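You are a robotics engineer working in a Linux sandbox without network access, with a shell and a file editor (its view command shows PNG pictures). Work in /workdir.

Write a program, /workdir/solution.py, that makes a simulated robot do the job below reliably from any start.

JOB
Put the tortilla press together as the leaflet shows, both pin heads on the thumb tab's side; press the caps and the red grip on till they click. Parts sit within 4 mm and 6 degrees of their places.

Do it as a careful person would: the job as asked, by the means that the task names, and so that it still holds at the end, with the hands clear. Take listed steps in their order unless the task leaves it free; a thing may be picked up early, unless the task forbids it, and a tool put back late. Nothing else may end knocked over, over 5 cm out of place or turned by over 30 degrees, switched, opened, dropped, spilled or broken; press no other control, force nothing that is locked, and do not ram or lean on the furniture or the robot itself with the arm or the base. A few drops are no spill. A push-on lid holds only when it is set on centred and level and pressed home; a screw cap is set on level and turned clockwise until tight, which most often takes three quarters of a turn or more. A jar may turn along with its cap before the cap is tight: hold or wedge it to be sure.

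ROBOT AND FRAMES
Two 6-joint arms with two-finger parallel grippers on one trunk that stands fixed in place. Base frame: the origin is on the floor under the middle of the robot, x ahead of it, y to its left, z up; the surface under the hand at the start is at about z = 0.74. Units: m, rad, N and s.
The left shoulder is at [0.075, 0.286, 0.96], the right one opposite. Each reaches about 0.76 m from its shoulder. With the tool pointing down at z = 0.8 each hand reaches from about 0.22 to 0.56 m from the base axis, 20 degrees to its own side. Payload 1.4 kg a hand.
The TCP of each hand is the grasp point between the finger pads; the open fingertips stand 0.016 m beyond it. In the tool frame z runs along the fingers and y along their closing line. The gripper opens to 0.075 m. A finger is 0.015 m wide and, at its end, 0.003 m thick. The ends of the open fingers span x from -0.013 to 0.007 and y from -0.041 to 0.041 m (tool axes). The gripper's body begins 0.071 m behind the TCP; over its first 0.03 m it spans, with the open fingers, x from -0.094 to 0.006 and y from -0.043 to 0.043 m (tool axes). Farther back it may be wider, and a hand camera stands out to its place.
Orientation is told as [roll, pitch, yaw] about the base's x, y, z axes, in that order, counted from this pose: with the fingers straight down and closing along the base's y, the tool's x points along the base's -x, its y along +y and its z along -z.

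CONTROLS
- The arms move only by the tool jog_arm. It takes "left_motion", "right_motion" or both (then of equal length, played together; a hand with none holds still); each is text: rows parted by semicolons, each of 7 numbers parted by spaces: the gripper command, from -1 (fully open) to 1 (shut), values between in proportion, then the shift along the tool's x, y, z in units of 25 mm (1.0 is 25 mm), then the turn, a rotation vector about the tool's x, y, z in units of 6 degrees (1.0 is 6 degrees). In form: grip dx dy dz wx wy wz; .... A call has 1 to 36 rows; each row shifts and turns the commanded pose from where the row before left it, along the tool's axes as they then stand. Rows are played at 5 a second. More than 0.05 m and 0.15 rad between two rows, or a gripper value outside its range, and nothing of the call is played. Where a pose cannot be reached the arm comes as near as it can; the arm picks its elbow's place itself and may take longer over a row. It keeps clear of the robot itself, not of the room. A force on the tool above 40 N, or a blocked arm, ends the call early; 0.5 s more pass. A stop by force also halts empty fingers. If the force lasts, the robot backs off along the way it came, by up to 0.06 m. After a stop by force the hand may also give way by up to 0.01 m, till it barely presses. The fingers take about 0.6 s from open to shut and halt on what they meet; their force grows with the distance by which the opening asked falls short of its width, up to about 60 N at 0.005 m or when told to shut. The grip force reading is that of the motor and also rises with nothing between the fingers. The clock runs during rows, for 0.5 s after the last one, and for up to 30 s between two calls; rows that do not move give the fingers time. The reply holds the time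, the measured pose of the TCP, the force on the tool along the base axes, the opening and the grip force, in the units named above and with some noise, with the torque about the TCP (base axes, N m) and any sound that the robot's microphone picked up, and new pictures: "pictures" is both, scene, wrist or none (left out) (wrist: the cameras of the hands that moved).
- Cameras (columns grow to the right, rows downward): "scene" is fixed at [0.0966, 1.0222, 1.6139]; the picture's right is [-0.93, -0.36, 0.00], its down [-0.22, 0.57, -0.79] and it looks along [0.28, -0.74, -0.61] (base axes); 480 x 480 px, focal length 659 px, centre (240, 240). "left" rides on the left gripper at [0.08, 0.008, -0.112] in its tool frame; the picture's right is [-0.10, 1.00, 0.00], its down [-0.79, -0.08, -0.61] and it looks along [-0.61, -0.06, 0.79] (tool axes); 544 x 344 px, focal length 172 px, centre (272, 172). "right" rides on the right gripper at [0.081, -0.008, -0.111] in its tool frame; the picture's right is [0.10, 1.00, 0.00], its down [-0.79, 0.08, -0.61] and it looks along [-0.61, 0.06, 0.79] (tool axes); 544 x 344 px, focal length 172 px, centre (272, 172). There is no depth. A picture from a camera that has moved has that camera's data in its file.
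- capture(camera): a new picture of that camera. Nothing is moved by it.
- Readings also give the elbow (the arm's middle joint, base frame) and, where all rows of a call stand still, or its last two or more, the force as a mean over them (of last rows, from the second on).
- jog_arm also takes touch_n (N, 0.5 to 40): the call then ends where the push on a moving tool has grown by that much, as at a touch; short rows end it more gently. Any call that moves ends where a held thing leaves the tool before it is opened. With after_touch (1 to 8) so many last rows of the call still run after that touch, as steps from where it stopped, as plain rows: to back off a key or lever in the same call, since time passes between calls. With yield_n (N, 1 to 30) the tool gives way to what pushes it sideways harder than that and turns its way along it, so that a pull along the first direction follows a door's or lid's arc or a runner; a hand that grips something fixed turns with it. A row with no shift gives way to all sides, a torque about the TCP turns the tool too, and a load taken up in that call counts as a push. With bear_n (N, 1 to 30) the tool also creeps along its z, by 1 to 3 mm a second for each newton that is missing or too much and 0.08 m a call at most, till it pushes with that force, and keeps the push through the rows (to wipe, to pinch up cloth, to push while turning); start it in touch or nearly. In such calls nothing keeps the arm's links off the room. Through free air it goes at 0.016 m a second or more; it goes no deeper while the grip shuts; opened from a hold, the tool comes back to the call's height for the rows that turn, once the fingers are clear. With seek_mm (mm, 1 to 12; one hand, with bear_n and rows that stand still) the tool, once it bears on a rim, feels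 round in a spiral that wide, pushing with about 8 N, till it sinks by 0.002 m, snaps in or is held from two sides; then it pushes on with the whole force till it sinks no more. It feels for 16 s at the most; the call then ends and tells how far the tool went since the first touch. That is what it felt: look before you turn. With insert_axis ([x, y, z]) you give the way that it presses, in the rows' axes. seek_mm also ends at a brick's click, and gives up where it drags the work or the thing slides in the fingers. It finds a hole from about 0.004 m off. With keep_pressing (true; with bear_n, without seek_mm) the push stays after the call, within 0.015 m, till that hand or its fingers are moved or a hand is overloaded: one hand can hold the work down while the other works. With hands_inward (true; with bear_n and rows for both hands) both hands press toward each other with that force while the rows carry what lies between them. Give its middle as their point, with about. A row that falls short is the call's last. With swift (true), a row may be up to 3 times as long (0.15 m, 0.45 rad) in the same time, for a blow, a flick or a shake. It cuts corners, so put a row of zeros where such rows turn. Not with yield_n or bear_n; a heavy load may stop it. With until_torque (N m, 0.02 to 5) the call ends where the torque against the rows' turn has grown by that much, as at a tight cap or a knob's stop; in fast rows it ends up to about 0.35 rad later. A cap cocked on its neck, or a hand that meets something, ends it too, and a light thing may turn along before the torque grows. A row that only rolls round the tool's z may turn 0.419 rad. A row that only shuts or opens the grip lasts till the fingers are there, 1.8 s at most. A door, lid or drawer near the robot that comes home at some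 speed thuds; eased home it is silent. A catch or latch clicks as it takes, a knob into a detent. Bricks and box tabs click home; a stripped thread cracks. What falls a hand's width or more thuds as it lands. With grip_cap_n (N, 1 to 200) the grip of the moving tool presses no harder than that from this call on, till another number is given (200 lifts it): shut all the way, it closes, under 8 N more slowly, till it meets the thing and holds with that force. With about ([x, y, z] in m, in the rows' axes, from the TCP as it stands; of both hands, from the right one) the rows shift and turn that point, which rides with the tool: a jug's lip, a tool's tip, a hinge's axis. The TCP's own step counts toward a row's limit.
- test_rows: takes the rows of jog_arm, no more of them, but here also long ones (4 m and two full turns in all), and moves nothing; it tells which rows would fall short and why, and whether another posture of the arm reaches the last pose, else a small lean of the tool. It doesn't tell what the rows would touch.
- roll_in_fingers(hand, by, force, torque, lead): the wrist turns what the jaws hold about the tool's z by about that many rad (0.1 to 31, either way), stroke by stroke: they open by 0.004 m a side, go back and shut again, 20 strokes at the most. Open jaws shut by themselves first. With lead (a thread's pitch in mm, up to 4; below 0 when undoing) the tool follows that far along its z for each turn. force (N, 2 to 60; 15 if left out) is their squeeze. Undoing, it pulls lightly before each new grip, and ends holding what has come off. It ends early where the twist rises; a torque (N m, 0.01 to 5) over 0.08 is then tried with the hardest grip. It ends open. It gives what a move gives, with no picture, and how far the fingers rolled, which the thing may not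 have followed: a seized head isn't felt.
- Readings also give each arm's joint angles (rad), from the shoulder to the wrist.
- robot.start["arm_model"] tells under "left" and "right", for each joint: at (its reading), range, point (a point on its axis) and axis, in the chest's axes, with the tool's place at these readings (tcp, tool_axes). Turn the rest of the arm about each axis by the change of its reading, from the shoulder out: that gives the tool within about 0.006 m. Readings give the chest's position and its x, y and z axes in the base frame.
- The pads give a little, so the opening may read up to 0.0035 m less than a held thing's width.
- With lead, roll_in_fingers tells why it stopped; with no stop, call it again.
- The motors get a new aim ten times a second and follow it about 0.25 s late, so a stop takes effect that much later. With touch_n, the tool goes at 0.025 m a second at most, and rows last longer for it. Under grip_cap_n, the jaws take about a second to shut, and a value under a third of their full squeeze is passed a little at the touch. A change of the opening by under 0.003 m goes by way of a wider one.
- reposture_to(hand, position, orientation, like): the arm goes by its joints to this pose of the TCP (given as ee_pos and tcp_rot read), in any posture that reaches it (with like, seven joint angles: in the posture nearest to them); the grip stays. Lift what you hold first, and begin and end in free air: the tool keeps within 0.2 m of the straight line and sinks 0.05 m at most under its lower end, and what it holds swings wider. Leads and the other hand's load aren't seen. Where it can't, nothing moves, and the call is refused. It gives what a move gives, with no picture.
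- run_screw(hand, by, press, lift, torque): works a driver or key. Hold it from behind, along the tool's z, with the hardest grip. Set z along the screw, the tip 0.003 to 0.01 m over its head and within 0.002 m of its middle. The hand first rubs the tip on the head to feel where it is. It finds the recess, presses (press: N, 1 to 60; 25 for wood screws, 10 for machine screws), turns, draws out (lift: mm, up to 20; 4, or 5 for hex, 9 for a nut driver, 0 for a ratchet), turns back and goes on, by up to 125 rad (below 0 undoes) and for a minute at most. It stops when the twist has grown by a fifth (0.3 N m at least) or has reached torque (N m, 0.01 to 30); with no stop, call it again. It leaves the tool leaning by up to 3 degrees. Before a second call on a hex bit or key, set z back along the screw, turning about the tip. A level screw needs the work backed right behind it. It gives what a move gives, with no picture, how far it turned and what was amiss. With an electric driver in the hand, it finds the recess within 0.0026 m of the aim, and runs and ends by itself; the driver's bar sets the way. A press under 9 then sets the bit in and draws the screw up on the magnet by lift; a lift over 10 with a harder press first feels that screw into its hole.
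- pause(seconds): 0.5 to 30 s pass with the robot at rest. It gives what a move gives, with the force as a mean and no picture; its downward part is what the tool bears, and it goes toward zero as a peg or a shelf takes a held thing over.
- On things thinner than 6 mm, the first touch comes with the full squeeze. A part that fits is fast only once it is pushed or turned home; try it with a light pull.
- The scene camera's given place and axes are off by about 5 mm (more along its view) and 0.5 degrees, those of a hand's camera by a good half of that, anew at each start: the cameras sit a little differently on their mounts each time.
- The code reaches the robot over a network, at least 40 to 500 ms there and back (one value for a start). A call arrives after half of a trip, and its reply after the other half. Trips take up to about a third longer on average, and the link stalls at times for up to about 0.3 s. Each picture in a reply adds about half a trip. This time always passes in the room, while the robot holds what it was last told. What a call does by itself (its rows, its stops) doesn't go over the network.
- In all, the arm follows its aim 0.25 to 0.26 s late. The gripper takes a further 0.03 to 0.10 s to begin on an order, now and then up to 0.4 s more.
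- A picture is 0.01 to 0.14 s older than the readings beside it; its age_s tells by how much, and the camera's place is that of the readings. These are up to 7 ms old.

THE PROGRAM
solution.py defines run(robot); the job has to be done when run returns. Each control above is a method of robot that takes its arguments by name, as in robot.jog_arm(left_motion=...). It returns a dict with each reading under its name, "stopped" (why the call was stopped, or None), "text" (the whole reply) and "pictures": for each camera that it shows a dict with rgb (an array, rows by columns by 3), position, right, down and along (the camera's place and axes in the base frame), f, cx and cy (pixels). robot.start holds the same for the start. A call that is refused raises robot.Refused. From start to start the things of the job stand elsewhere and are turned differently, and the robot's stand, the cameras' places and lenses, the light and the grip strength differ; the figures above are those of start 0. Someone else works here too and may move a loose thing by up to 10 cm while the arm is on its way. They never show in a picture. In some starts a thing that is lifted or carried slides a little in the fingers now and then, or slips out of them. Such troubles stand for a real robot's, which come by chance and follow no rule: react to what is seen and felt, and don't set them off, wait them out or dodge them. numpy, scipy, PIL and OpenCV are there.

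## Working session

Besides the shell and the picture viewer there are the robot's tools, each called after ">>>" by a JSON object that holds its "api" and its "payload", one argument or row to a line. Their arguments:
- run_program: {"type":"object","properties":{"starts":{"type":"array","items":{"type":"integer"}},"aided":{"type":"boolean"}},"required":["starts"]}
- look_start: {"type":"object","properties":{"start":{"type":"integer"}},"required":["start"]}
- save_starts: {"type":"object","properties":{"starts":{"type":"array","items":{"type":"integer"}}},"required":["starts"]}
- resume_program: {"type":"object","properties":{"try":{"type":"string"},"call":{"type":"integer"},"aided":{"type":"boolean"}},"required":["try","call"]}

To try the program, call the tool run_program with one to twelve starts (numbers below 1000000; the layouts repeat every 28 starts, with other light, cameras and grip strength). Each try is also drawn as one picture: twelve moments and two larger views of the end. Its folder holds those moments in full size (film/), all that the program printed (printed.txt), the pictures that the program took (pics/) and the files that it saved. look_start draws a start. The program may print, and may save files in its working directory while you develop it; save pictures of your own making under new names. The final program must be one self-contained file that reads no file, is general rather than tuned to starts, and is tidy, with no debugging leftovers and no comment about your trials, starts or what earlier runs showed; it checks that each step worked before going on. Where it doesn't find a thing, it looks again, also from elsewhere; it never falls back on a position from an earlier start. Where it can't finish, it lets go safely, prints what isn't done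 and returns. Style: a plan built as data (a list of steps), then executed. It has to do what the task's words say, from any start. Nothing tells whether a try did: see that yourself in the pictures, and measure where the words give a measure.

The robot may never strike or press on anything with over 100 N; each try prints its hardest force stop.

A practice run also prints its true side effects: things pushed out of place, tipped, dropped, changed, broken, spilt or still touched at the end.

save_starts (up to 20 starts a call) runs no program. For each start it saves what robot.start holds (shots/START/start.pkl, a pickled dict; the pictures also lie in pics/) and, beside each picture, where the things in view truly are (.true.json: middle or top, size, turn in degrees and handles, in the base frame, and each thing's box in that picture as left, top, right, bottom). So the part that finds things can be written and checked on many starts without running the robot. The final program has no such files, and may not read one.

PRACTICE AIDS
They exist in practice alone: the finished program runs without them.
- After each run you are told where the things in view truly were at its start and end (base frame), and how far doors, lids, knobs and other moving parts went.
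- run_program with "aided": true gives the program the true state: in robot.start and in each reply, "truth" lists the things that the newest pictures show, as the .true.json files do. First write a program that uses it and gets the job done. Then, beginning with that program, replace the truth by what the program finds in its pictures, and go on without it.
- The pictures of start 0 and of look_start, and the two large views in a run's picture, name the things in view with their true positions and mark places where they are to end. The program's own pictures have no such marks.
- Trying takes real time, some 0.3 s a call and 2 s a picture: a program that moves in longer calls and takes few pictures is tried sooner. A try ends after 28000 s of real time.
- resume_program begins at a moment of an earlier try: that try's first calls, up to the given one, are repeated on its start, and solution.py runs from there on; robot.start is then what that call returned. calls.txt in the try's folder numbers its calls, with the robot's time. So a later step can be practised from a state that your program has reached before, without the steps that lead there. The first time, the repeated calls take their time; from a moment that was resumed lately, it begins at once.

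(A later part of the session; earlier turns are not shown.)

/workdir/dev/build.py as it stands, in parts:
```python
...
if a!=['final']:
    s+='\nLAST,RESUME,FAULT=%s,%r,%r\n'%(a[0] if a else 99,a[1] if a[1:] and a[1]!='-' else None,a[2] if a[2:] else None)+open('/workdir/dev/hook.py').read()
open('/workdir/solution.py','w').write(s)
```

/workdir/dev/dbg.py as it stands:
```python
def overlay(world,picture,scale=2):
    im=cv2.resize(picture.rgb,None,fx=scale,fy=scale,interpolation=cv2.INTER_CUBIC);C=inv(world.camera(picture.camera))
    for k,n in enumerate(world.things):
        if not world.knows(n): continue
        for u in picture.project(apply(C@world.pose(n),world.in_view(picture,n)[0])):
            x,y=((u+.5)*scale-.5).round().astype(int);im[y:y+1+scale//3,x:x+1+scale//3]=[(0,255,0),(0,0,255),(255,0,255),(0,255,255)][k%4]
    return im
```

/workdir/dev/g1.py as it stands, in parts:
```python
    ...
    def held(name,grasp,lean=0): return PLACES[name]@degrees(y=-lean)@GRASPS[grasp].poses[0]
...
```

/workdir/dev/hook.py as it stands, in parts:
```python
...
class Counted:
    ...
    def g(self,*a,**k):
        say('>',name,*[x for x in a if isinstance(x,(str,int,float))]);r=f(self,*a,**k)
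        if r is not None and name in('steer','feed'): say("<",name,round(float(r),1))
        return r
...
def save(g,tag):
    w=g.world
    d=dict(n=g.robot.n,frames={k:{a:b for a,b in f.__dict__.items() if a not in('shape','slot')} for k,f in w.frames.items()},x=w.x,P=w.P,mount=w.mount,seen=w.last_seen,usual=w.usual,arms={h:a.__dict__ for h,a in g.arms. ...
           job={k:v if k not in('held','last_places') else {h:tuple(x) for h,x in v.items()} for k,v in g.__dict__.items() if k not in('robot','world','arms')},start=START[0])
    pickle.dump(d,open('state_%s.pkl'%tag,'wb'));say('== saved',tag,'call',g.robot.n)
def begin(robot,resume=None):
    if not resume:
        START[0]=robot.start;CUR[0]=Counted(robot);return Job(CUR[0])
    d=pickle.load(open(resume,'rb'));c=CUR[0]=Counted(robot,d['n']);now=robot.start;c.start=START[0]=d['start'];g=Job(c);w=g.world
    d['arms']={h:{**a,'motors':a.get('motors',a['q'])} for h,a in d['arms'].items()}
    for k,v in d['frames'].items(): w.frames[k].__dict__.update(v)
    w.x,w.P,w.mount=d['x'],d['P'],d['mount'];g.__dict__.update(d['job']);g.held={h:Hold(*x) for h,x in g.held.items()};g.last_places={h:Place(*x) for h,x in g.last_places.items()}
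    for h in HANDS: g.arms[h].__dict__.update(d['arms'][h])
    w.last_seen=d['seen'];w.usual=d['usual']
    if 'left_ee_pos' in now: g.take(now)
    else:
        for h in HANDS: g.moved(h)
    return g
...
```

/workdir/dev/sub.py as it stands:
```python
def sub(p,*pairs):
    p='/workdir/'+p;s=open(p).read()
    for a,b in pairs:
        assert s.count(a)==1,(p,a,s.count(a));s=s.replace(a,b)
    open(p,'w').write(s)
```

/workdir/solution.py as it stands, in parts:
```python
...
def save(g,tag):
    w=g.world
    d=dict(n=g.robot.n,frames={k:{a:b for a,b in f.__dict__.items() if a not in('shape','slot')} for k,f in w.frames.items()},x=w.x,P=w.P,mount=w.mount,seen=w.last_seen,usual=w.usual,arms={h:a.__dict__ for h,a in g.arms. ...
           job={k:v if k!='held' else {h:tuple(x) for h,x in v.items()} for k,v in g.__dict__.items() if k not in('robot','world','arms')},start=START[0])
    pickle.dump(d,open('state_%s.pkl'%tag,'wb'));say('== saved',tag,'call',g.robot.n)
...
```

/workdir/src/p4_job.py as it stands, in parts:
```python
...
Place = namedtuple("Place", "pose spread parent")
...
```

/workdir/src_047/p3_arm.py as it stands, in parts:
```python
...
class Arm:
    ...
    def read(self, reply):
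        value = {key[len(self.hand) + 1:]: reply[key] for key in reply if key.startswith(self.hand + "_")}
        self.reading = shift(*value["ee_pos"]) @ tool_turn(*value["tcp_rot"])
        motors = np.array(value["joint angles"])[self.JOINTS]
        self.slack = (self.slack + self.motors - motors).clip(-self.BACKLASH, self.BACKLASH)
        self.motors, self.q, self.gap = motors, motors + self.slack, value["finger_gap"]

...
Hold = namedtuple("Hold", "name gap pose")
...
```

>>> {"api": "run_program", "payload": {
  "starts": [2800,2801,2802,2803,2804,2806,2812,2813,2814,2817,2819,2823]
}}

```text
start 2800: the program crashed; ended at 275 s after 186 calls; force stops 0; side effects: none; picture: runs/048_start2800/film.png
truly, at the start (base frame, m): press base middle [0.528, -0.013, 0.775], turned -88.0 degrees; press lid middle [0.519, 0.335, 0.769], turned -81.0 degrees; press lever middle [0.529, 0.212, 0.767], turned -81.0 degrees; brass pin middle [0.442, -0.211, 0.757], turned -179.0 degrees; brass pin middle [0.497, -0.21, 0.757], turned -179.0 degrees; lever grip middle [0.604, -0.204, 0.759], turned -179.0 degrees; pin cap middle [0.55, -0.161, 0.757], turned -179.0 degrees; pin cap middle [0.552, -0.221, 0.757], turned -179.0 degrees; lid board middle [0.516, 0.297, 0.748], turned -81.0 degrees; pin board middle [0.517, -0.205, 0.746], turned -89.0 degrees
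truly, at the end (base frame, m): press base middle [0.359, -0.002, 0.775], turned -91.0 degrees; press lid middle [0.373, -0.005, 0.773], turned -92.0 degrees; press lever middle [0.529, 0.213, 0.767], turned -81.0 degrees; brass pin middle [0.442, -0.211, 0.757], turned -179.0 degrees; brass pin middle [0.497, -0.21, 0.757], turned -179.0 degrees; lever grip middle [0.604, -0.204, 0.759], turned -179.0 degrees; pin cap middle [0.55, -0.161, 0.757], turned -179.0 degrees; pin cap middle [0.552, -0.221, 0.757], turned -179.0 degrees; pin board middle [0.517, -0.205, 0.746], turned -89.0 degrees; tortilla press leaflet middle [0.782, -0.041, 0.873], turned -91.0 degrees; lid board middle [0.516, 0.297, 0.748], turned -81.0 degrees
0:7/44s 1:22/79s FAULT drop lid [382.8   7.9 852.9] [-0.3  0.3 -1.1]
lay the lid into the low fork: the lid has slipped out of the left hand
FAULT drop lid [360.5  -7.7 797.3] [-10.3   0.   -1.3]
lay the lid into the low fork: the lid has slipped out of the left hand
Traceback (most recent call last):
  File "solution.py", line 1929, in run
    try: _run(robot)
         ~~~~^^^^^^^
  File "solution.py", line 1799, in run
    step.action(job, *step.parts)
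    ~~~~~~~~~~~^^^^^^^^^^^^^^^^^^
  File "solution.py", line 1922, in action
    job.done.add(step.name);job.play('left',[job.arms['left'].aim]);save(job,k+1);_print('%d:%d/%.0fs'%(k,job.robot.n-n,time.time()-T0),end=' ')
                                                                    ~~~~^^^^^^^^^
  File "solution.py", line 1900, in save
    pickle.dump(d,open('state_%s.pkl'%tag,'wb'));say('== saved',tag,'call',g.robot.n)
    ~~~~~~~~~~~^^^^^^^^^^^^^^^^^^^^^^^^^^^^^^^^^
_pickle.PicklingError: Can't pickle <class '<run_path>.Place'>: import of module '<run_path>' failed

start 2801: the program crashed; ended at 425 s after 212 calls; force stops 0; side effects: none; picture: runs/048_start2801/film.png
truly, at the start (base frame, m): press base middle [0.503, 0.013, 0.775], turned -85.0 degrees; press lid middle [0.54, 0.321, 0.769], turned -87.0 degrees; press lever middle [0.536, 0.198, 0.767], turned -87.0 degrees; brass pin middle [0.45, -0.209, 0.757], turned -180.0 degrees; brass pin middle [0.505, -0.209, 0.757], turned -180.0 degrees; lever grip middle [0.612, -0.205, 0.759], turned -180.0 degrees; pin cap middle [0.559, -0.162, 0.757], turned 180.0 degrees; pin cap middle [0.559, -0.222, 0.757], turned 180.0 degrees; lid board middle [0.532, 0.283, 0.748], turned -87.0 degrees; pin board middle [0.525, -0.205, 0.746], turned -90.0 degrees
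truly, at the end (base frame, m): press base middle [0.351, -0.002, 0.775], turned -88.0 degrees; press lid middle [0.365, -0.005, 0.773], turned -88.0 degrees; press lever middle [0.506, 0.175, 0.767], turned -113.0 degrees; brass pin middle [0.45, -0.209, 0.757], turned -180.0 degrees; brass pin middle [0.505, -0.209, 0.757], turned -180.0 degrees; lever grip middle [0.612, -0.205, 0.759], turned -180.0 degrees; pin cap middle [0.559, -0.162, 0.757], turned 180.0 degrees; pin cap middle [0.559, -0.222, 0.757], turned 180.0 degrees; pin board middle [0.525, -0.205, 0.746], turned -90.0 degrees; lid board middle [0.532, 0.283, 0.748], turned -87.0 degrees; tortilla press leaflet middle [0.781, 0.108, 0.873], turned -89.0 degrees
0:7/43s 1:22/82s FAULT drop lid [532.1 319.9 851. ] [-0.   0.9  2.6]
lay the lid into the low fork: the lid has slipped out of the left hand
FAULT drop lid [455.1 105.4 852.5] [-0.2  1.2  0.8]
lay the lid into the low fork: the lid has slipped out of the left hand
lay the lid into the low fork: the lid's knuckle rests on the fork
Traceback (most recent call last):
  File "solution.py", line 1929, in run
    try: _run(robot)
         ~~~~^^^^^^^
  File "solution.py", line 1799, in run
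    step.action(job, *step.parts)
    ~~~~~~~~~~~^^^^^^^^^^^^^^^^^^
  File "solution.py", line 1922, in action
    job.done.add(step.name);job.play('left',[job.arms['left'].aim]);save(job,k+1);_print('%d:%d/%.0fs'%(k,job.robot.n-n,time.time()-T0),end=' ')
                                                                    ~~~~^^^^^^^^^
  File "solution.py", line 1900, in save
    pickle.dump(d,open('state_%s.pkl'%tag,'wb'));say('== saved',tag,'call',g.robot.n)
    ~~~~~~~~~~~^^^^^^^^^^^^^^^^^^^^^^^^^^^^^^^^^
_pickle.PicklingError: Can't pickle <class '<run_path>.Place'>: import of module '<run_path>' failed

start 2802: the program crashed; ended at 291 s after 144 calls; force stops 0; side effects: none; picture: runs/048_start2802/film.png
truly, at the start (base frame, m): press base middle [0.509, 0.019, 0.775], turned -107.0 degrees; press lid middle [0.531, 0.329, 0.769], turned -89.0 degrees; press lever middle [0.523, 0.206, 0.767], turned -89.0 degrees; brass pin middle [0.45, -0.209, 0.757], turned -180.0 degrees; brass pin middle [0.505, -0.209, 0.757], turned -180.0 degrees; lever grip middle [0.612, -0.205, 0.759], turned -180.0 degrees; pin cap middle [0.559, -0.162, 0.757], turned 180.0 degrees; pin cap middle [0.559, -0.222, 0.757], turned 180.0 degrees; lid board middle [0.522, 0.291, 0.748], turned -89.0 degrees; pin board middle [0.525, -0.205, 0.746], turned -90.0 degrees
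truly, at the end (base frame, m): press base middle [0.369, 0.007, 0.775], turned -88.0 degrees; press lid middle [0.383, 0.005, 0.773], turned -88.0 degrees; press lever middle [0.512, 0.2, 0.767], turned -97.0 degrees; brass pin middle [0.45, -0.209, 0.757], turned -180.0 degrees; brass pin middle [0.505, -0.209, 0.757], turned -180.0 degrees; lever grip middle [0.612, -0.205, 0.759], turned -180.0 degrees; pin cap middle [0.559, -0.162, 0.757], turned 180.0 degrees; pin cap middle [0.559, -0.222, 0.757], turned 180.0 degrees; pin board middle [0.525, -0.205, 0.746], turned -90.0 degrees; tortilla press leaflet middle [0.784, 0.012, 0.873], turned -90.0 degrees; lid board middle [0.521, 0.291, 0.748], turned -89.0 degrees
0:7/44s 1:24/84s FAULT drop lid [454.7 114.  853.5] [-0.3  1.5  1.1]
lay the lid into the low fork: the lid has slipped out of the left hand
FAULT drop lid [466.  116.2 817.9] [-11.5  12.5   2.1]
lay the lid into the low fork: the lid has slipped out of the left hand
Traceback (most recent call last):
  File "solution.py", line 1929, in run
    try: _run(robot)
         ~~~~^^^^^^^
  File "solution.py", line 1799, in run
    step.action(job, *step.parts)
    ~~~~~~~~~~~^^^^^^^^^^^^^^^^^^
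  File "solution.py", line 1922, in action
    job.done.add(step.name);job.play('left',[job.arms['left'].aim]);save(job,k+1);_print('%d:%d/%.0fs'%(k,job.robot.n-n,time.time()-T0),end=' ')
                                                                    ~~~~^^^^^^^^^
  File "solution.py", line 1900, in save
    pickle.dump(d,open('state_%s.pkl'%tag,'wb'));say('== saved',tag,'call',g.robot.n)
    ~~~~~~~~~~~^^^^^^^^^^^^^^^^^^^^^^^^^^^^^^^^^
_pickle.PicklingError: Can't pickle <class '<run_path>.Place'>: import of module '<run_path>' failed

start 2803: the program crashed; ended at 462 s after 224 calls; force stops 0; side effects: none; picture: runs/048_start2803/film.png
truly, at the start (base frame, m): press base middle [0.543, 0.086, 0.775], turned -93.0 degrees; press lid middle [0.528, 0.446, 0.769], turned -84.0 degrees; press lever middle [0.53, 0.324, 0.767], turned -84.0 degrees; brass pin middle [0.45, -0.109, 0.757], turned -180.0 degrees; brass pin middle [0.505, -0.109, 0.757], turned -180.0 degrees; lever grip middle [0.612, -0.105, 0.759], turned -180.0 degrees; pin cap middle [0.559, -0.062, 0.757], turned 180.0 degrees; pin cap middle [0.559, -0.122, 0.757], turned 180.0 degrees; pin board middle [0.525, -0.105, 0.746], turned -90.0 degrees
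truly, at the end (base frame, m): press base middle [0.359, 0.05, 0.775], turned -89.0 degrees; press lid middle [0.373, 0.048, 0.773], turned -89.0 degrees; press lever middle [0.527, 0.328, 0.767], turned -82.0 degrees; brass pin middle [0.45, -0.109, 0.757], turned -180.0 degrees; brass pin middle [0.505, -0.109, 0.757], turned -180.0 degrees; lever grip middle [0.612, -0.105, 0.759], turned -180.0 degrees; pin cap middle [0.559, -0.062, 0.757], turned 180.0 degrees; pin cap middle [0.559, -0.122, 0.757], turned 180.0 degrees; pin board middle [0.525, -0.105, 0.746], turned -90.0 degrees; tortilla press leaflet middle [0.784, 0.107, 0.873], turned -89.0 degrees; lid board middle [0.522, 0.41, 0.748], turned -84.0 degrees; blue napkin middle [0.771, -0.397, 0.756], its own corners [[0.82, -0.381, 0.741], [0.792, -0.309, 0.757], [0.704, -0.471, 0.743], [0.81, -0.478, 0.742]], 29% lying open
0:7/39s 1:32/88s FAULT drop lid [503.2 294.5 857. ] [-0.5  1.1  4. ]
lay the lid into the low fork: the lid has slipped out of the left hand
lay the lid into the low fork: the lid has slipped out of the left hand
FAULT drop lid [504.2 231.7 854.9] [14.2  2.6  5.8]
lay the lid into the low fork: the lid has slipped out of the left hand
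Traceback (most recent call last):
  File "solution.py", line 1929, in run
    try: _run(robot)
         ~~~~^^^^^^^
  File "solution.py", line 1799, in run
    step.action(job, *step.parts)
    ~~~~~~~~~~~^^^^^^^^^^^^^^^^^^
  File "solution.py", line 1922, in action
    job.done.add(step.name);job.play('left',[job.arms['left'].aim]);save(job,k+1);_print('%d:%d/%.0fs'%(k,job.robot.n-n,time.time()-T0),end=' ')
                                                                    ~~~~^^^^^^^^^
  File "solution.py", line 1900, in save
    pickle.dump(d,open('state_%s.pkl'%tag,'wb'));say('== saved',tag,'call',g.robot.n)
    ~~~~~~~~~~~^^^^^^^^^^^^^^^^^^^^^^^^^^^^^^^^^
_pickle.PicklingError: Can't pickle <class '<run_path>.Place'>: import of module '<run_path>' failed

start 2804: the program crashed; ended at 272 s after 171 calls; force stops 0; side effects: none; picture: runs/048_start2804/film.png
truly, at the start (base frame, m): press base middle [0.538, 0.056, 0.775], turned -78.0 degrees; press lid middle [0.549, 0.381, 0.769], turned -96.0 degrees; press lever middle [0.525, 0.261, 0.767], turned -96.0 degrees; brass pin middle [0.436, -0.165, 0.757], turned -178.0 degrees; brass pin middle [0.491, -0.163, 0.757], turned -178.0 degrees; lever grip middle [0.598, -0.155, 0.759], turned -178.0 degrees; pin cap middle [0.544, -0.114, 0.757], turned -178.0 degrees; pin cap middle [0.546, -0.174, 0.757], turned -178.0 degrees; lid board middle [0.535, 0.345, 0.748], turned -96.0 degrees
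truly, at the end (base frame, m): press base middle [0.375, 0.023, 0.775], turned -91.0 degrees; press lid middle [0.388, 0.019, 0.773], turned -90.0 degrees; press lever middle [0.525, 0.261, 0.767], turned -96.0 degrees; brass pin middle [0.436, -0.165, 0.757], turned -178.0 degrees; brass pin middle [0.491, -0.163, 0.757], turned -178.0 degrees; lever grip middle [0.598, -0.155, 0.759], turned -178.0 degrees; pin cap middle [0.544, -0.114, 0.757], turned -178.0 degrees; pin cap middle [0.546, -0.174, 0.757], turned -178.0 degrees; pin board middle [0.511, -0.158, 0.746], turned -88.0 degrees; tortilla press leaflet middle [0.805, 0.045, 0.873], turned -92.0 degrees; lid board middle [0.535, 0.345, 0.748], turned -96.0 degrees; blue napkin middle [0.771, -0.447, 0.756], its own corners [[0.82, -0.431, 0.741], [0.792, -0.359, 0.757], [0.704, -0.52, 0.743], [0.81, -0.528, 0.742]], 29% lying open
0:7/37s 1:26/74s FAULT drop lid [518.  387.7 820.3] [ 0.3  0.5 -4.8]
lay the lid into the low fork: the lid has slipped out of the left hand
FAULT drop lid [362.6  21.4 796.9] [-8.9  0.4  1.2]
lay the lid into the low fork: the lid has slipped out of the left hand
Traceback (most recent call last):
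  File "solution.py", line 1929, in run
    try: _run(robot)
         ~~~~^^^^^^^
  File "solution.py", line 1799, in run
    step.action(job, *step.parts)
    ~~~~~~~~~~~^^^^^^^^^^^^^^^^^^
  File "solution.py", line 1922, in action
    job.done.add(step.name);job.play('left',[job.arms['left'].aim]);save(job,k+1);_print('%d:%d/%.0fs'%(k,job.robot.n-n,time.time()-T0),end=' ')
                                                                    ~~~~^^^^^^^^^
  File "solution.py", line 1900, in save
    pickle.dump(d,open('state_%s.pkl'%tag,'wb'));say('== saved',tag,'call',g.robot.n)
    ~~~~~~~~~~~^^^^^^^^^^^^^^^^^^^^^^^^^^^^^^^^^
_pickle.PicklingError: Can't pickle <class '<run_path>.Place'>: import of module '<run_path>' failed

start 2806: the program crashed; ended at 235 s after 155 calls; force stops 0; side effects: none; picture: runs/048_start2806/film.png
truly, at the start (base frame, m): press base middle [0.504, 0.044, 0.775], turned -89.0 degrees; press lid middle [0.519, 0.339, 0.769], turned -82.0 degrees; press lever middle [0.527, 0.217, 0.767], turned -82.0 degrees; brass pin middle [0.45, -0.209, 0.757], turned -180.0 degrees; brass pin middle [0.505, -0.209, 0.757], turned -180.0 degrees; lever grip middle [0.612, -0.205, 0.759], turned -180.0 degrees; pin cap middle [0.559, -0.162, 0.757], turned 180.0 degrees; pin cap middle [0.559, -0.222, 0.757], turned 180.0 degrees; lid board middle [0.515, 0.301, 0.748], turned -82.0 degrees; pin board middle [0.525, -0.205, 0.746], turned -90.0 degrees
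truly, at the end (base frame, m): press base middle [0.357, 0.008, 0.775], turned -87.0 degrees; press lid middle [0.371, 0.006, 0.773], turned -87.0 degrees; press lever middle [0.527, 0.217, 0.767], turned -82.0 degrees; brass pin middle [0.45, -0.209, 0.757], turned -180.0 degrees; brass pin middle [0.505, -0.209, 0.757], turned -180.0 degrees; lever grip middle [0.612, -0.205, 0.759], turned -180.0 degrees; pin cap middle [0.559, -0.162, 0.757], turned 180.0 degrees; pin cap middle [0.559, -0.222, 0.757], turned 180.0 degrees; pin board middle [0.525, -0.205, 0.746], turned -90.0 degrees; tortilla press leaflet middle [0.766, -0.052, 0.873], turned -90.0 degrees; lid board middle [0.516, 0.302, 0.748], turned -82.0 degrees
0:7/37s 1:22/69s FAULT drop lid [411.4  56.9 855.1] [-0.3  0.7  3. ]
lay the lid into the low fork: the lid has slipped out of the left hand
FAULT drop lid [402.5  74.  802.6] [-21.9  -2.4   5. ]
lay the lid into the low fork: the lid has slipped out of the left hand
Traceback (most recent call last):
  File "solution.py", line 1929, in run
    try: _run(robot)
         ~~~~^^^^^^^
  File "solution.py", line 1799, in run
    step.action(job, *step.parts)
    ~~~~~~~~~~~^^^^^^^^^^^^^^^^^^
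  File "solution.py", line 1922, in action
    job.done.add(step.name);job.play('left',[job.arms['left'].aim]);save(job,k+1);_print('%d:%d/%.0fs'%(k,job.robot.n-n,time.time()-T0),end=' ')
                                                                    ~~~~^^^^^^^^^
  File "solution.py", line 1900, in save
    pickle.dump(d,open('state_%s.pkl'%tag,'wb'));say('== saved',tag,'call',g.robot.n)
    ~~~~~~~~~~~^^^^^^^^^^^^^^^^^^^^^^^^^^^^^^^^^
_pickle.PicklingError: Can't pickle <class '<run_path>.Place'>: import of module '<run_path>' failed

start 2812: the program crashed; ended at 317 s after 165 calls; force stops 0; side effects: none; picture: runs/048_start2812/film.png
truly, at the start (base frame, m): press base middle [0.522, -0.031, 0.775], turned -103.0 degrees; press lid middle [0.536, 0.276, 0.769], turned -91.0 degrees; press lever middle [0.525, 0.154, 0.767], turned -91.0 degrees; brass pin middle [0.45, -0.259, 0.757], turned -180.0 degrees; brass pin middle [0.505, -0.259, 0.757], turned -180.0 degrees; lever grip middle [0.612, -0.255, 0.759], turned -180.0 degrees; pin cap middle [0.559, -0.212, 0.757], turned 180.0 degrees; pin cap middle [0.559, -0.272, 0.757], turned 180.0 degrees; lid board middle [0.526, 0.239, 0.748], turned -91.0 degrees
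truly, at the end (base frame, m): press base middle [0.36, -0.001, 0.775], turned -91.0 degrees; press lid middle [0.374, -0.005, 0.773], turned -91.0 degrees; press lever middle [0.512, 0.149, 0.767], turned -92.0 degrees; brass pin middle [0.45, -0.259, 0.757], turned -180.0 degrees; brass pin middle [0.505, -0.259, 0.757], turned -180.0 degrees; lever grip middle [0.612, -0.255, 0.759], turned -180.0 degrees; pin cap middle [0.559, -0.212, 0.757], turned 180.0 degrees; pin cap middle [0.559, -0.272, 0.757], turned 180.0 degrees; pin board middle [0.525, -0.255, 0.746], turned -90.0 degrees; tortilla press leaflet middle [0.788, -0.068, 0.873], turned -95.0 degrees; lid board middle [0.527, 0.24, 0.748], turned -91.0 degrees
0:7/36s 1:27/79s FAULT drop lid [509.3 203.2 855.2] [-0.1  1.  -2.3]
lay the lid into the low fork: the lid has slipped out of the left hand
FAULT drop lid [367.1  -1.8 813.8] [-4.3  0.5 -1.4]
lay the lid into the low fork: the lid has slipped out of the left hand
Traceback (most recent call last):
  File "solution.py", line 1929, in run
    try: _run(robot)
         ~~~~^^^^^^^
  File "solution.py", line 1799, in run
    step.action(job, *step.parts)
    ~~~~~~~~~~~^^^^^^^^^^^^^^^^^^
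  File "solution.py", line 1922, in action
    job.done.add(step.name);job.play('left',[job.arms['left'].aim]);save(job,k+1);_print('%d:%d/%.0fs'%(k,job.robot.n-n,time.time()-T0),end=' ')
                                                                    ~~~~^^^^^^^^^
  File "solution.py", line 1900, in save
    pickle.dump(d,open('state_%s.pkl'%tag,'wb'));say('== saved',tag,'call',g.robot.n)
    ~~~~~~~~~~~^^^^^^^^^^^^^^^^^^^^^^^^^^^^^^^^^
_pickle.PicklingError: Can't pickle <class '<run_path>.Place'>: import of module '<run_path>' failed

start 2813: the program crashed; ended at 272 s after 177 calls; force stops 0; side effects: none; picture: runs/048_start2813/film.png
truly, at the start (base frame, m): press base middle [0.547, 0.084, 0.775], turned -88.0 degrees; press lid middle [0.537, 0.382, 0.769], turned -87.0 degrees; press lever middle [0.533, 0.259, 0.767], turned -87.0 degrees; brass pin middle [0.45, -0.159, 0.757], turned -180.0 degrees; brass pin middle [0.505, -0.159, 0.757], turned -180.0 degrees; lever grip middle [0.612, -0.155, 0.759], turned -180.0 degrees; pin cap middle [0.559, -0.112, 0.757], turned 180.0 degrees; pin cap middle [0.559, -0.172, 0.757], turned 180.0 degrees; lid board middle [0.53, 0.344, 0.748], turned -87.0 degrees; pin board middle [0.525, -0.155, 0.746], turned -90.0 degrees
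truly, at the end (base frame, m): press base middle [0.349, 0.041, 0.775], turned -89.0 degrees; press lid middle [0.363, 0.038, 0.773], turned -89.0 degrees; press lever middle [0.533, 0.259, 0.767], turned -87.0 degrees; brass pin middle [0.45, -0.159, 0.757], turned -180.0 degrees; brass pin middle [0.505, -0.159, 0.757], turned -180.0 degrees; lever grip middle [0.612, -0.155, 0.759], turned -180.0 degrees; pin cap middle [0.559, -0.112, 0.757], turned 180.0 degrees; pin cap middle [0.559, -0.172, 0.757], turned 180.0 degrees; pin board middle [0.525, -0.155, 0.746], turned -90.0 degrees; tortilla press leaflet middle [0.795, 0.073, 0.873], turned -90.0 degrees; lid board middle [0.53, 0.344, 0.748], turned -87.0 degrees
0:7/30s 1:27/72s FAULT drop lid [360.7  41.8 816.8] [-4.5 -0.5  0.4]
lay the lid into the low fork: the lid has slipped out of the left hand
FAULT drop lid [354.9  39.3 815.9] [-4.4  0.3 -0.3]
lay the lid into the low fork: the lid has slipped out of the left hand
Traceback (most recent call last):
  File "solution.py", line 1929, in run
    try: _run(robot)
         ~~~~^^^^^^^
  File "solution.py", line 1799, in run
    step.action(job, *step.parts)
    ~~~~~~~~~~~^^^^^^^^^^^^^^^^^^
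  File "solution.py", line 1922, in action
    job.done.add(step.name);job.play('left',[job.arms['left'].aim]);save(job,k+1);_print('%d:%d/%.0fs'%(k,job.robot.n-n,time.time()-T0),end=' ')
                                                                    ~~~~^^^^^^^^^
  File "solution.py", line 1900, in save
    pickle.dump(d,open('state_%s.pkl'%tag,'wb'));say('== saved',tag,'call',g.robot.n)
    ~~~~~~~~~~~^^^^^^^^^^^^^^^^^^^^^^^^^^^^^^^^^
_pickle.PicklingError: Can't pickle <class '<run_path>.Place'>: import of module '<run_path>' failed

start 2814: the program crashed; ended at 60 s after 39 calls; force stops 0; side effects: none; picture: runs/048_start2814/film.png
truly, at the start (base frame, m): press base middle [0.517, 0.017, 0.775], turned -92.0 degrees; press lid middle [0.549, 0.317, 0.769], turned -91.0 degrees; press lever middle [0.537, 0.195, 0.767], turned -91.0 degrees; brass pin middle [0.45, -0.209, 0.757], turned -180.0 degrees; brass pin middle [0.505, -0.209, 0.757], turned -180.0 degrees; lever grip middle [0.612, -0.205, 0.759], turned -180.0 degrees; pin cap middle [0.559, -0.162, 0.757], turned 180.0 degrees; pin cap middle [0.559, -0.222, 0.757], turned 180.0 degrees; lid board middle [0.539, 0.28, 0.748], turned -91.0 degrees; pin board middle [0.525, -0.205, 0.746], turned -90.0 degrees
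truly, at the end (base frame, m): press base middle [0.355, 0.006, 0.775], turned -89.0 degrees; press lid middle [0.549, 0.317, 0.769], turned -91.0 degrees; press lever middle [0.537, 0.195, 0.767], turned -91.0 degrees; brass pin middle [0.45, -0.209, 0.757], turned -180.0 degrees; brass pin middle [0.505, -0.209, 0.757], turned -180.0 degrees; lever grip middle [0.612, -0.205, 0.759], turned -180.0 degrees; pin cap middle [0.559, -0.162, 0.757], turned 180.0 degrees; pin cap middle [0.559, -0.222, 0.757], turned 180.0 degrees; pin board middle [0.525, -0.205, 0.746], turned -90.0 degrees; lid board middle [0.539, 0.28, 0.748], turned -91.0 degrees
0:7/26s draw the base within reach: the base does not show where it was
Traceback (most recent call last):
  File "solution.py", line 1929, in run
    try: _run(robot)
         ~~~~^^^^^^^
  File "solution.py", line 1799, in run
    step.action(job, *step.parts)
    ~~~~~~~~~~~^^^^^^^^^^^^^^^^^^
  File "solution.py", line 1922, in action
    job.done.add(step.name);job.play('left',[job.arms['left'].aim]);save(job,k+1);_print('%d:%d/%.0fs'%(k,job.robot.n-n,time.time()-T0),end=' ')
                                                                    ~~~~^^^^^^^^^
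  File "solution.py", line 1900, in save
    pickle.dump(d,open('state_%s.pkl'%tag,'wb'));say('== saved',tag,'call',g.robot.n)
    ~~~~~~~~~~~^^^^^^^^^^^^^^^^^^^^^^^^^^^^^^^^^
_pickle.PicklingError: Can't pickle <class '<run_path>.Place'>: import of module '<run_path>' failed

start 2817: the program crashed; ended at 278 s after 174 calls; force stops 0; side effects: none; picture: runs/048_start2817/film.png
truly, at the start (base frame, m): press base middle [0.528, 0.101, 0.775], turned -109.0 degrees; press lid middle [0.532, 0.425, 0.769], turned -90.0 degrees; press lever middle [0.522, 0.303, 0.767], turned -90.0 degrees; brass pin middle [0.45, -0.109, 0.757], turned -180.0 degrees; brass pin middle [0.505, -0.109, 0.757], turned -180.0 degrees; lever grip middle [0.612, -0.105, 0.759], turned -180.0 degrees; pin cap middle [0.559, -0.062, 0.757], turned 180.0 degrees; pin cap middle [0.559, -0.122, 0.757], turned 180.0 degrees; lid board middle [0.522, 0.388, 0.748], turned -90.0 degrees; pin board middle [0.525, -0.105, 0.746], turned -90.0 degrees
truly, at the end (base frame, m): press base middle [0.347, 0.057, 0.775], turned -87.0 degrees; press lid middle [0.361, 0.055, 0.773], turned -86.0 degrees; press lever middle [0.522, 0.303, 0.767], turned -90.0 degrees; brass pin middle [0.45, -0.109, 0.757], turned -180.0 degrees; brass pin middle [0.505, -0.109, 0.757], turned -180.0 degrees; lever grip middle [0.612, -0.105, 0.759], turned -180.0 degrees; pin cap middle [0.559, -0.062, 0.757], turned 180.0 degrees; pin cap middle [0.559, -0.122, 0.757], turned 180.0 degrees; pin board middle [0.525, -0.105, 0.746], turned -90.0 degrees; tortilla press leaflet middle [0.796, 0.138, 0.873], turned -86.0 degrees; lid board middle [0.522, 0.388, 0.748], turned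 -90.0 degrees; blue napkin middle [0.771, -0.397, 0.756], its own corners [[0.82, -0.381, 0.741], [0.792, -0.309, 0.757], [0.704, -0.471, 0.743], [0.81, -0.478, 0.742]], 29% lying open
0:7/32s 1:21/67s FAULT drop lid [353.4  57.8 796.2] [-9.5 -0.3  2.1]
lay the lid into the low fork: the lid has slipped out of the left hand
FAULT drop lid [354.7  52.9 789.5] [-10.1  -0.1   1.5]
lay the lid into the low fork: the lid has slipped out of the left hand
Traceback (most recent call last):
  File "solution.py", line 1929, in run
    try: _run(robot)
         ~~~~^^^^^^^
  File "solution.py", line 1799, in run
    step.action(job, *step.parts)
    ~~~~~~~~~~~^^^^^^^^^^^^^^^^^^
  File "solution.py", line 1922, in action
    job.done.add(step.name);job.play('left',[job.arms['left'].aim]);save(job,k+1);_print('%d:%d/%.0fs'%(k,job.robot.n-n,time.time()-T0),end=' ')
                                                                    ~~~~^^^^^^^^^
  File "solution.py", line 1900, in save
    pickle.dump(d,open('state_%s.pkl'%tag,'wb'));say('== saved',tag,'call',g.robot.n)
    ~~~~~~~~~~~^^^^^^^^^^^^^^^^^^^^^^^^^^^^^^^^^
_pickle.PicklingError: Can't pickle <class '<run_path>.Place'>: import of module '<run_path>' failed

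start 2819: the program crashed; ended at 272 s after 174 calls; force stops 0; side effects: none; picture: runs/048_start2819/film.png
truly, at the start (base frame, m): press base middle [0.546, 0.072, 0.775], turned -91.0 degrees; press lid middle [0.535, 0.386, 0.769], turned -91.0 degrees; press lever middle [0.522, 0.264, 0.767], turned -91.0 degrees; brass pin middle [0.45, -0.159, 0.757], turned -180.0 degrees; brass pin middle [0.505, -0.159, 0.757], turned -180.0 degrees; lever grip middle [0.612, -0.155, 0.759], turned -180.0 degrees; pin cap middle [0.559, -0.112, 0.757], turned 180.0 degrees; pin cap middle [0.559, -0.172, 0.757], turned 180.0 degrees; lid board middle [0.525, 0.349, 0.748], turned -91.0 degrees; pin board middle [0.525, -0.155, 0.746], turned -90.0 degrees
truly, at the end (base frame, m): press base middle [0.363, 0.034, 0.775], turned -88.0 degrees; press lid middle [0.377, 0.032, 0.773], turned -88.0 degrees; press lever middle [0.522, 0.264, 0.767], turned -91.0 degrees; brass pin middle [0.45, -0.159, 0.757], turned -180.0 degrees; brass pin middle [0.505, -0.159, 0.757], turned -180.0 degrees; lever grip middle [0.612, -0.155, 0.759], turned -180.0 degrees; pin cap middle [0.559, -0.112, 0.757], turned 180.0 degrees; pin cap middle [0.559, -0.172, 0.757], turned 180.0 degrees; pin board middle [0.525, -0.155, 0.746], turned -90.0 degrees; tortilla press leaflet middle [0.793, 0.022, 0.873], turned -85.0 degrees; lid board middle [0.525, 0.349, 0.748], turned -91.0 degrees; blue napkin middle [0.771, -0.447, 0.756], its own corners [[0.82, -0.431, 0.741], [0.792, -0.359, 0.757], [0.704, -0.52, 0.743], [0.81, -0.528, 0.742]], 29% lying open
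0:7/44s 1:22/78s FAULT drop lid [368.1  30.9 817.4] [-4.7  0.   1.4]
lay the lid into the low fork: the lid has slipped out of the left hand
FAULT drop lid [374.5  27.8 849.8] [-1.7 -5.   2.3]
lay the lid into the low fork: the lid has slipped out of the left hand
Traceback (most recent call last):
  File "solution.py", line 1929, in run
    try: _run(robot)
         ~~~~^^^^^^^
  File "solution.py", line 1799, in run
    step.action(job, *step.parts)
    ~~~~~~~~~~~^^^^^^^^^^^^^^^^^^
  File "solution.py", line 1922, in action
    job.done.add(step.name);job.play('left',[job.arms['left'].aim]);save(job,k+1);_print('%d:%d/%.0fs'%(k,job.robot.n-n,time.time()-T0),end=' ')
                                                                    ~~~~^^^^^^^^^
  File "solution.py", line 1900, in save
    pickle.dump(d,open('state_%s.pkl'%tag,'wb'));say('== saved',tag,'call',g.robot.n)
    ~~~~~~~~~~~^^^^^^^^^^^^^^^^^^^^^^^^^^^^^^^^^
_pickle.PicklingError: Can't pickle <class '<run_path>.Place'>: import of module '<run_path>' failed

start 2823: the program ran to its end; ended at 220 s after 130 calls; force stops 0; side effects: none; picture: runs/048_start2823/film.png
truly, at the start (base frame, m): press base middle [0.502, -0.068, 0.775], turned -97.0 degrees; press lid middle [0.524, 0.278, 0.769], turned -83.0 degrees; press lever middle [0.529, 0.156, 0.767], turned -83.0 degrees; brass pin middle [0.45, -0.259, 0.757], turned -180.0 degrees; brass pin middle [0.505, -0.259, 0.757], turned -180.0 degrees; lever grip middle [0.612, -0.255, 0.759], turned -180.0 degrees; pin cap middle [0.559, -0.212, 0.757], turned 180.0 degrees; pin cap middle [0.559, -0.272, 0.757], turned 180.0 degrees; lid board middle [0.519, 0.24, 0.748], turned -83.0 degrees; pin board middle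 [0.525, -0.255, 0.746], turned -90.0 degrees
truly, at the end (base frame, m): press base middle [0.366, -0.036, 0.775], turned -91.0 degrees; press lid middle [0.385, -0.039, 0.787], turned -90.0 degrees; press lever middle [0.53, 0.156, 0.767], turned -83.0 degrees; brass pin middle [0.45, -0.259, 0.757], turned -180.0 degrees; brass pin middle [0.505, -0.259, 0.757], turned -180.0 degrees; lever grip middle [0.612, -0.255, 0.759], turned -180.0 degrees; pin cap middle [0.559, -0.212, 0.757], turned 180.0 degrees; pin cap middle [0.559, -0.272, 0.757], turned 180.0 degrees; pin board middle [0.525, -0.255, 0.746], turned -90.0 degrees; lid board middle [0.519, 0.24, 0.748], turned -83.0 degrees
0:7/39s 1:26/79s FAULT drop lid [514.2 280.5 811.2] [0.3 1.1 5.5]
lay the lid into the low fork: the lid has slipped out of the left hand
FAULT drop lid [376.9 -31.  812.8] [-4.5  0.5 -2.1]
lay the lid into the low fork: the lid has slipped out of the left hand
lay the lid into the low fork: the other arm is in the left arm's way
lay the lid into the low fork: the other arm is in the left arm's way
lay the lid into the low fork: the other arm is in the left arm's way
lay the lid into the low fork: the other arm is in the left arm's way
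Not done: lay the lid into the low fork; lay the lever into the tall fork
```

```bash
cd /workdir && python3 - <<'EOF'
exec(open('dev/sub.py').read())
sub('dev/hook.py',("job={k:v if k!='held' else {h:tuple(x) for h,x in v.items()}","job={k:v if k not in('held','last_places') else {h:tuple(x) for h,x in v.items()}"),
("g.held={h:Hold(*x) for h,x in g.held.items()}","g.held={h:Hold(*x) for h,x in g.held.items()};g.last_places={h:Place(*x) for h,x in g.last_places.items()}"))
EOF
n=$(grep -n 'FAULT drop' runs/048_start2823/dev.txt | tail -1 | cut -d: -f1); sed -n "$n,+85p" runs/048_start2823/dev.txt | cut -c1-210
```

```text
!! 85 FAULT drop lid [376.9 -31.  812.8] [-4.5  0.5 -2.1]
!! 87 lay the lid into the low fork: the lid has slipped out of the left hand
> recover
88 jog_ l p[392.8 -31.  859. ] gap 16.1 F[-0.1, 0.2, -1.2]
89 jog_ l p[392.8 -30.6 858.8] gap 16.1 F[0.0, -0.4, -0.6]
> withdraw left
90 jog_ l p[391.8 -30.  872. ] gap 16.1 F[-1.2, 0.3, -2.7]
> withdraw right
91 jog_ r p[ 504.2 -172.5  879.8] gap 0.0 F[-0.2, -0.9, -2.7]
===== 2 lay the lid into the low fork
92 jog_ l p[297.5 425.6 935.7] gap 16.1 F[4.4, 1.1, 1.1]
93 repo l p[297.4 425.9 935.7] gap 16.1 F[1.3, -0.4, 2.5]
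94 jog_ l p[297.3 425.9 935.6] gap 16.1 F[0.7, -0.3, 1.2]
95 jog_ r p[369.7 -88.4 919.3] gap 0.0 F[4.0, 2.1, 0.3]
96 jog_ r p[369.9 -88.7 918.8] gap 74.1 F[-0.5, -0.2, -0.2]
> search lid
   97 find r0.3/0.0 lid True ~[ 3.8  0.2 27.3] [ 3.7 -8.4  0.5] x12
> grasp lid
98 jog_ l p[401.5  71.6 884.8] gap 16.1 F[-4.6, 3.9, -1.3] left hand out of reach, approached as far as the arm can: row 17 (row 17: the arm would meet the other arm; short by 0.004 m and 0.0 rad)
!! 98 lay the lid into the low fork: the other arm is in the left arm's way
> recover
99 jog_ r p[ 370.5 -121.   918.2] gap 74.1 F[4.0, 3.4, 1.0]
> withdraw left
100 jog_ l p[402.5  70.5 885.4] gap 16.1 F[-4.7, 4.3, -0.2]
101 repo l p[402.7  71.  885.3] gap 16.1 F[-1.7, 0.3, -0.2]
102 jog_ l p[402.6  70.9 885.3] gap 16.1 F[-0.7, 0.1, -0.6]
> withdraw right
103 jog_ r p[ 370.6 -121.4  918.1] gap 74.1 F[3.8, 2.9, 1.3]
===== 2 lay the lid into the low fork
> grasp lid
104 jog_ l p[392.9  36.9 878.4] gap 16.1 F[-3.9, 4.7, -1.2] left hand out of reach, approached as far as the arm can: row 3 (row 3: the arm would meet the other arm; short by 0.005 m and 0.0 rad)
!! 104 lay the lid into the low fork: the other arm is in the left arm's way
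> recover
105 jog_ r p[ 371.4 -150.9  918.6] gap 74.1 F[4.0, 2.3, -0.1]
> withdraw left
106 jog_ l p[393.4  36.8 878.6] gap 16.1 F[-3.7, 4.9, -0.5]
107 repo l p[393.8  37.4 878.6] gap 16.1 F[-0.7, 0.7, 0.7]
108 jog_ l p[393.8  37.4 878.7] gap 16.1 F[0.6, -0.2, -0.6]
> withdraw right
109 jog_ r p[ 371.3 -151.   918.6] gap 74.1 F[4.3, 2.5, 1.7]
===== 2 lay the lid into the low fork
> grasp lid
110 jog_ l p[377.6  -9.8 873.7] gap 16.1 F[-4.0, 5.7, -0.4] left hand out of reach, approached as far as the arm can: row 4 (row 4: the arm would meet the other arm; short by 0.019 m and 0.017 rad)
!! 110 lay the lid into the low fork: the other arm is in the left arm's way
> recover
111 jog_ r p[ 371.3 -181.1  918.6] gap 74.1 F[4.3, 2.0, 0.9]
> withdraw left
112 jog_ l p[382.  -14.2 879.4] gap 16.1 F[-3.0, 3.5, -2.2]
113 repo l p[382.5 -13.5 879.3] gap 16.1 F[-0.2, 1.3, -0.1]
114 jog_ l p[382.5 -13.5 879.3] gap 16.1 F[-0.1, 0.5, -0.4]
> withdraw right
115 jog_ r p[ 371.1 -181.3  918.3] gap 74.1 F[4.5, 1.7, 1.6]
===== 2 lay the lid into the low fork
> grasp lid
116 jog_ l p[371.9 -27.5 866.4] gap 16.1 F[1.7, 0.1, 1.5]
117 jog_ l p[371.6 -27.1 865.2] gap 35.9 F[0.1, -0.7, 2.4]
   118 look l4.5/0.4 lid 0.76 ~[ 6.7  0.7 25.1] [ 4.5 -6.3  0.7] x1
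> steer left 3.5
119 jog_ l p[371.9 -27.5 865. ] gap 35.9 F[1.2, -0.3, 1.5] left hand out of reach, approached as far as the arm can: row 1 (row 1: the arm would meet the other arm; short by 0.008 m and 0.017 rad)
!! 119 lay the lid into the low fork: the other arm is in the left arm's way
!! 119 Not done: lay the lid into the low fork; lay the lever into the tall fork
> recover
120 jog_ r p[ 371.  -211.7  918.7] gap 74.1 F[4.9, 1.9, 1.7]
> withdraw left
121 jog_ l p[369.4 -24.4 868.4] gap 35.9 F[-0.8, 2.0, -3.0]
122 repo l p[369.6 -22.8 868.4] gap 35.9 F[1.3, -1.3, 0.3]
123 jog_ l p[369.5 -22.8 868.3] gap 35.9 F[1.9, -3.5, 0.5]
> withdraw right
124 jog_ r p[ 370.9 -211.8  918.6] gap 74.1 F[3.8, 1.3, 1.0]
125 jog_ l p[294.5 428.  931.7] gap 35.9 F[3.6, 0.9, 2.2]
126 repo l p[294.6 427.4 931.9] gap 35.9 F[0.7, 1.0, 0.8]
127 jog_ l p[294.6 427.4 931.8] gap 35.9 F[0.5, 0.5, 1.4]
128 jog_ r p[ 301.6 -432.2  931.8] gap 74.1 F[4.1, -1.5, 2.5]
129 repo r p[ 302.2 -431.1  931.4] gap 74.1 F[1.4, -1.1, 1.7]
130 jog_ r p[ 302.2 -431.   931.3] gap 74.1 F[1.3, -2.0, 1.6]
```

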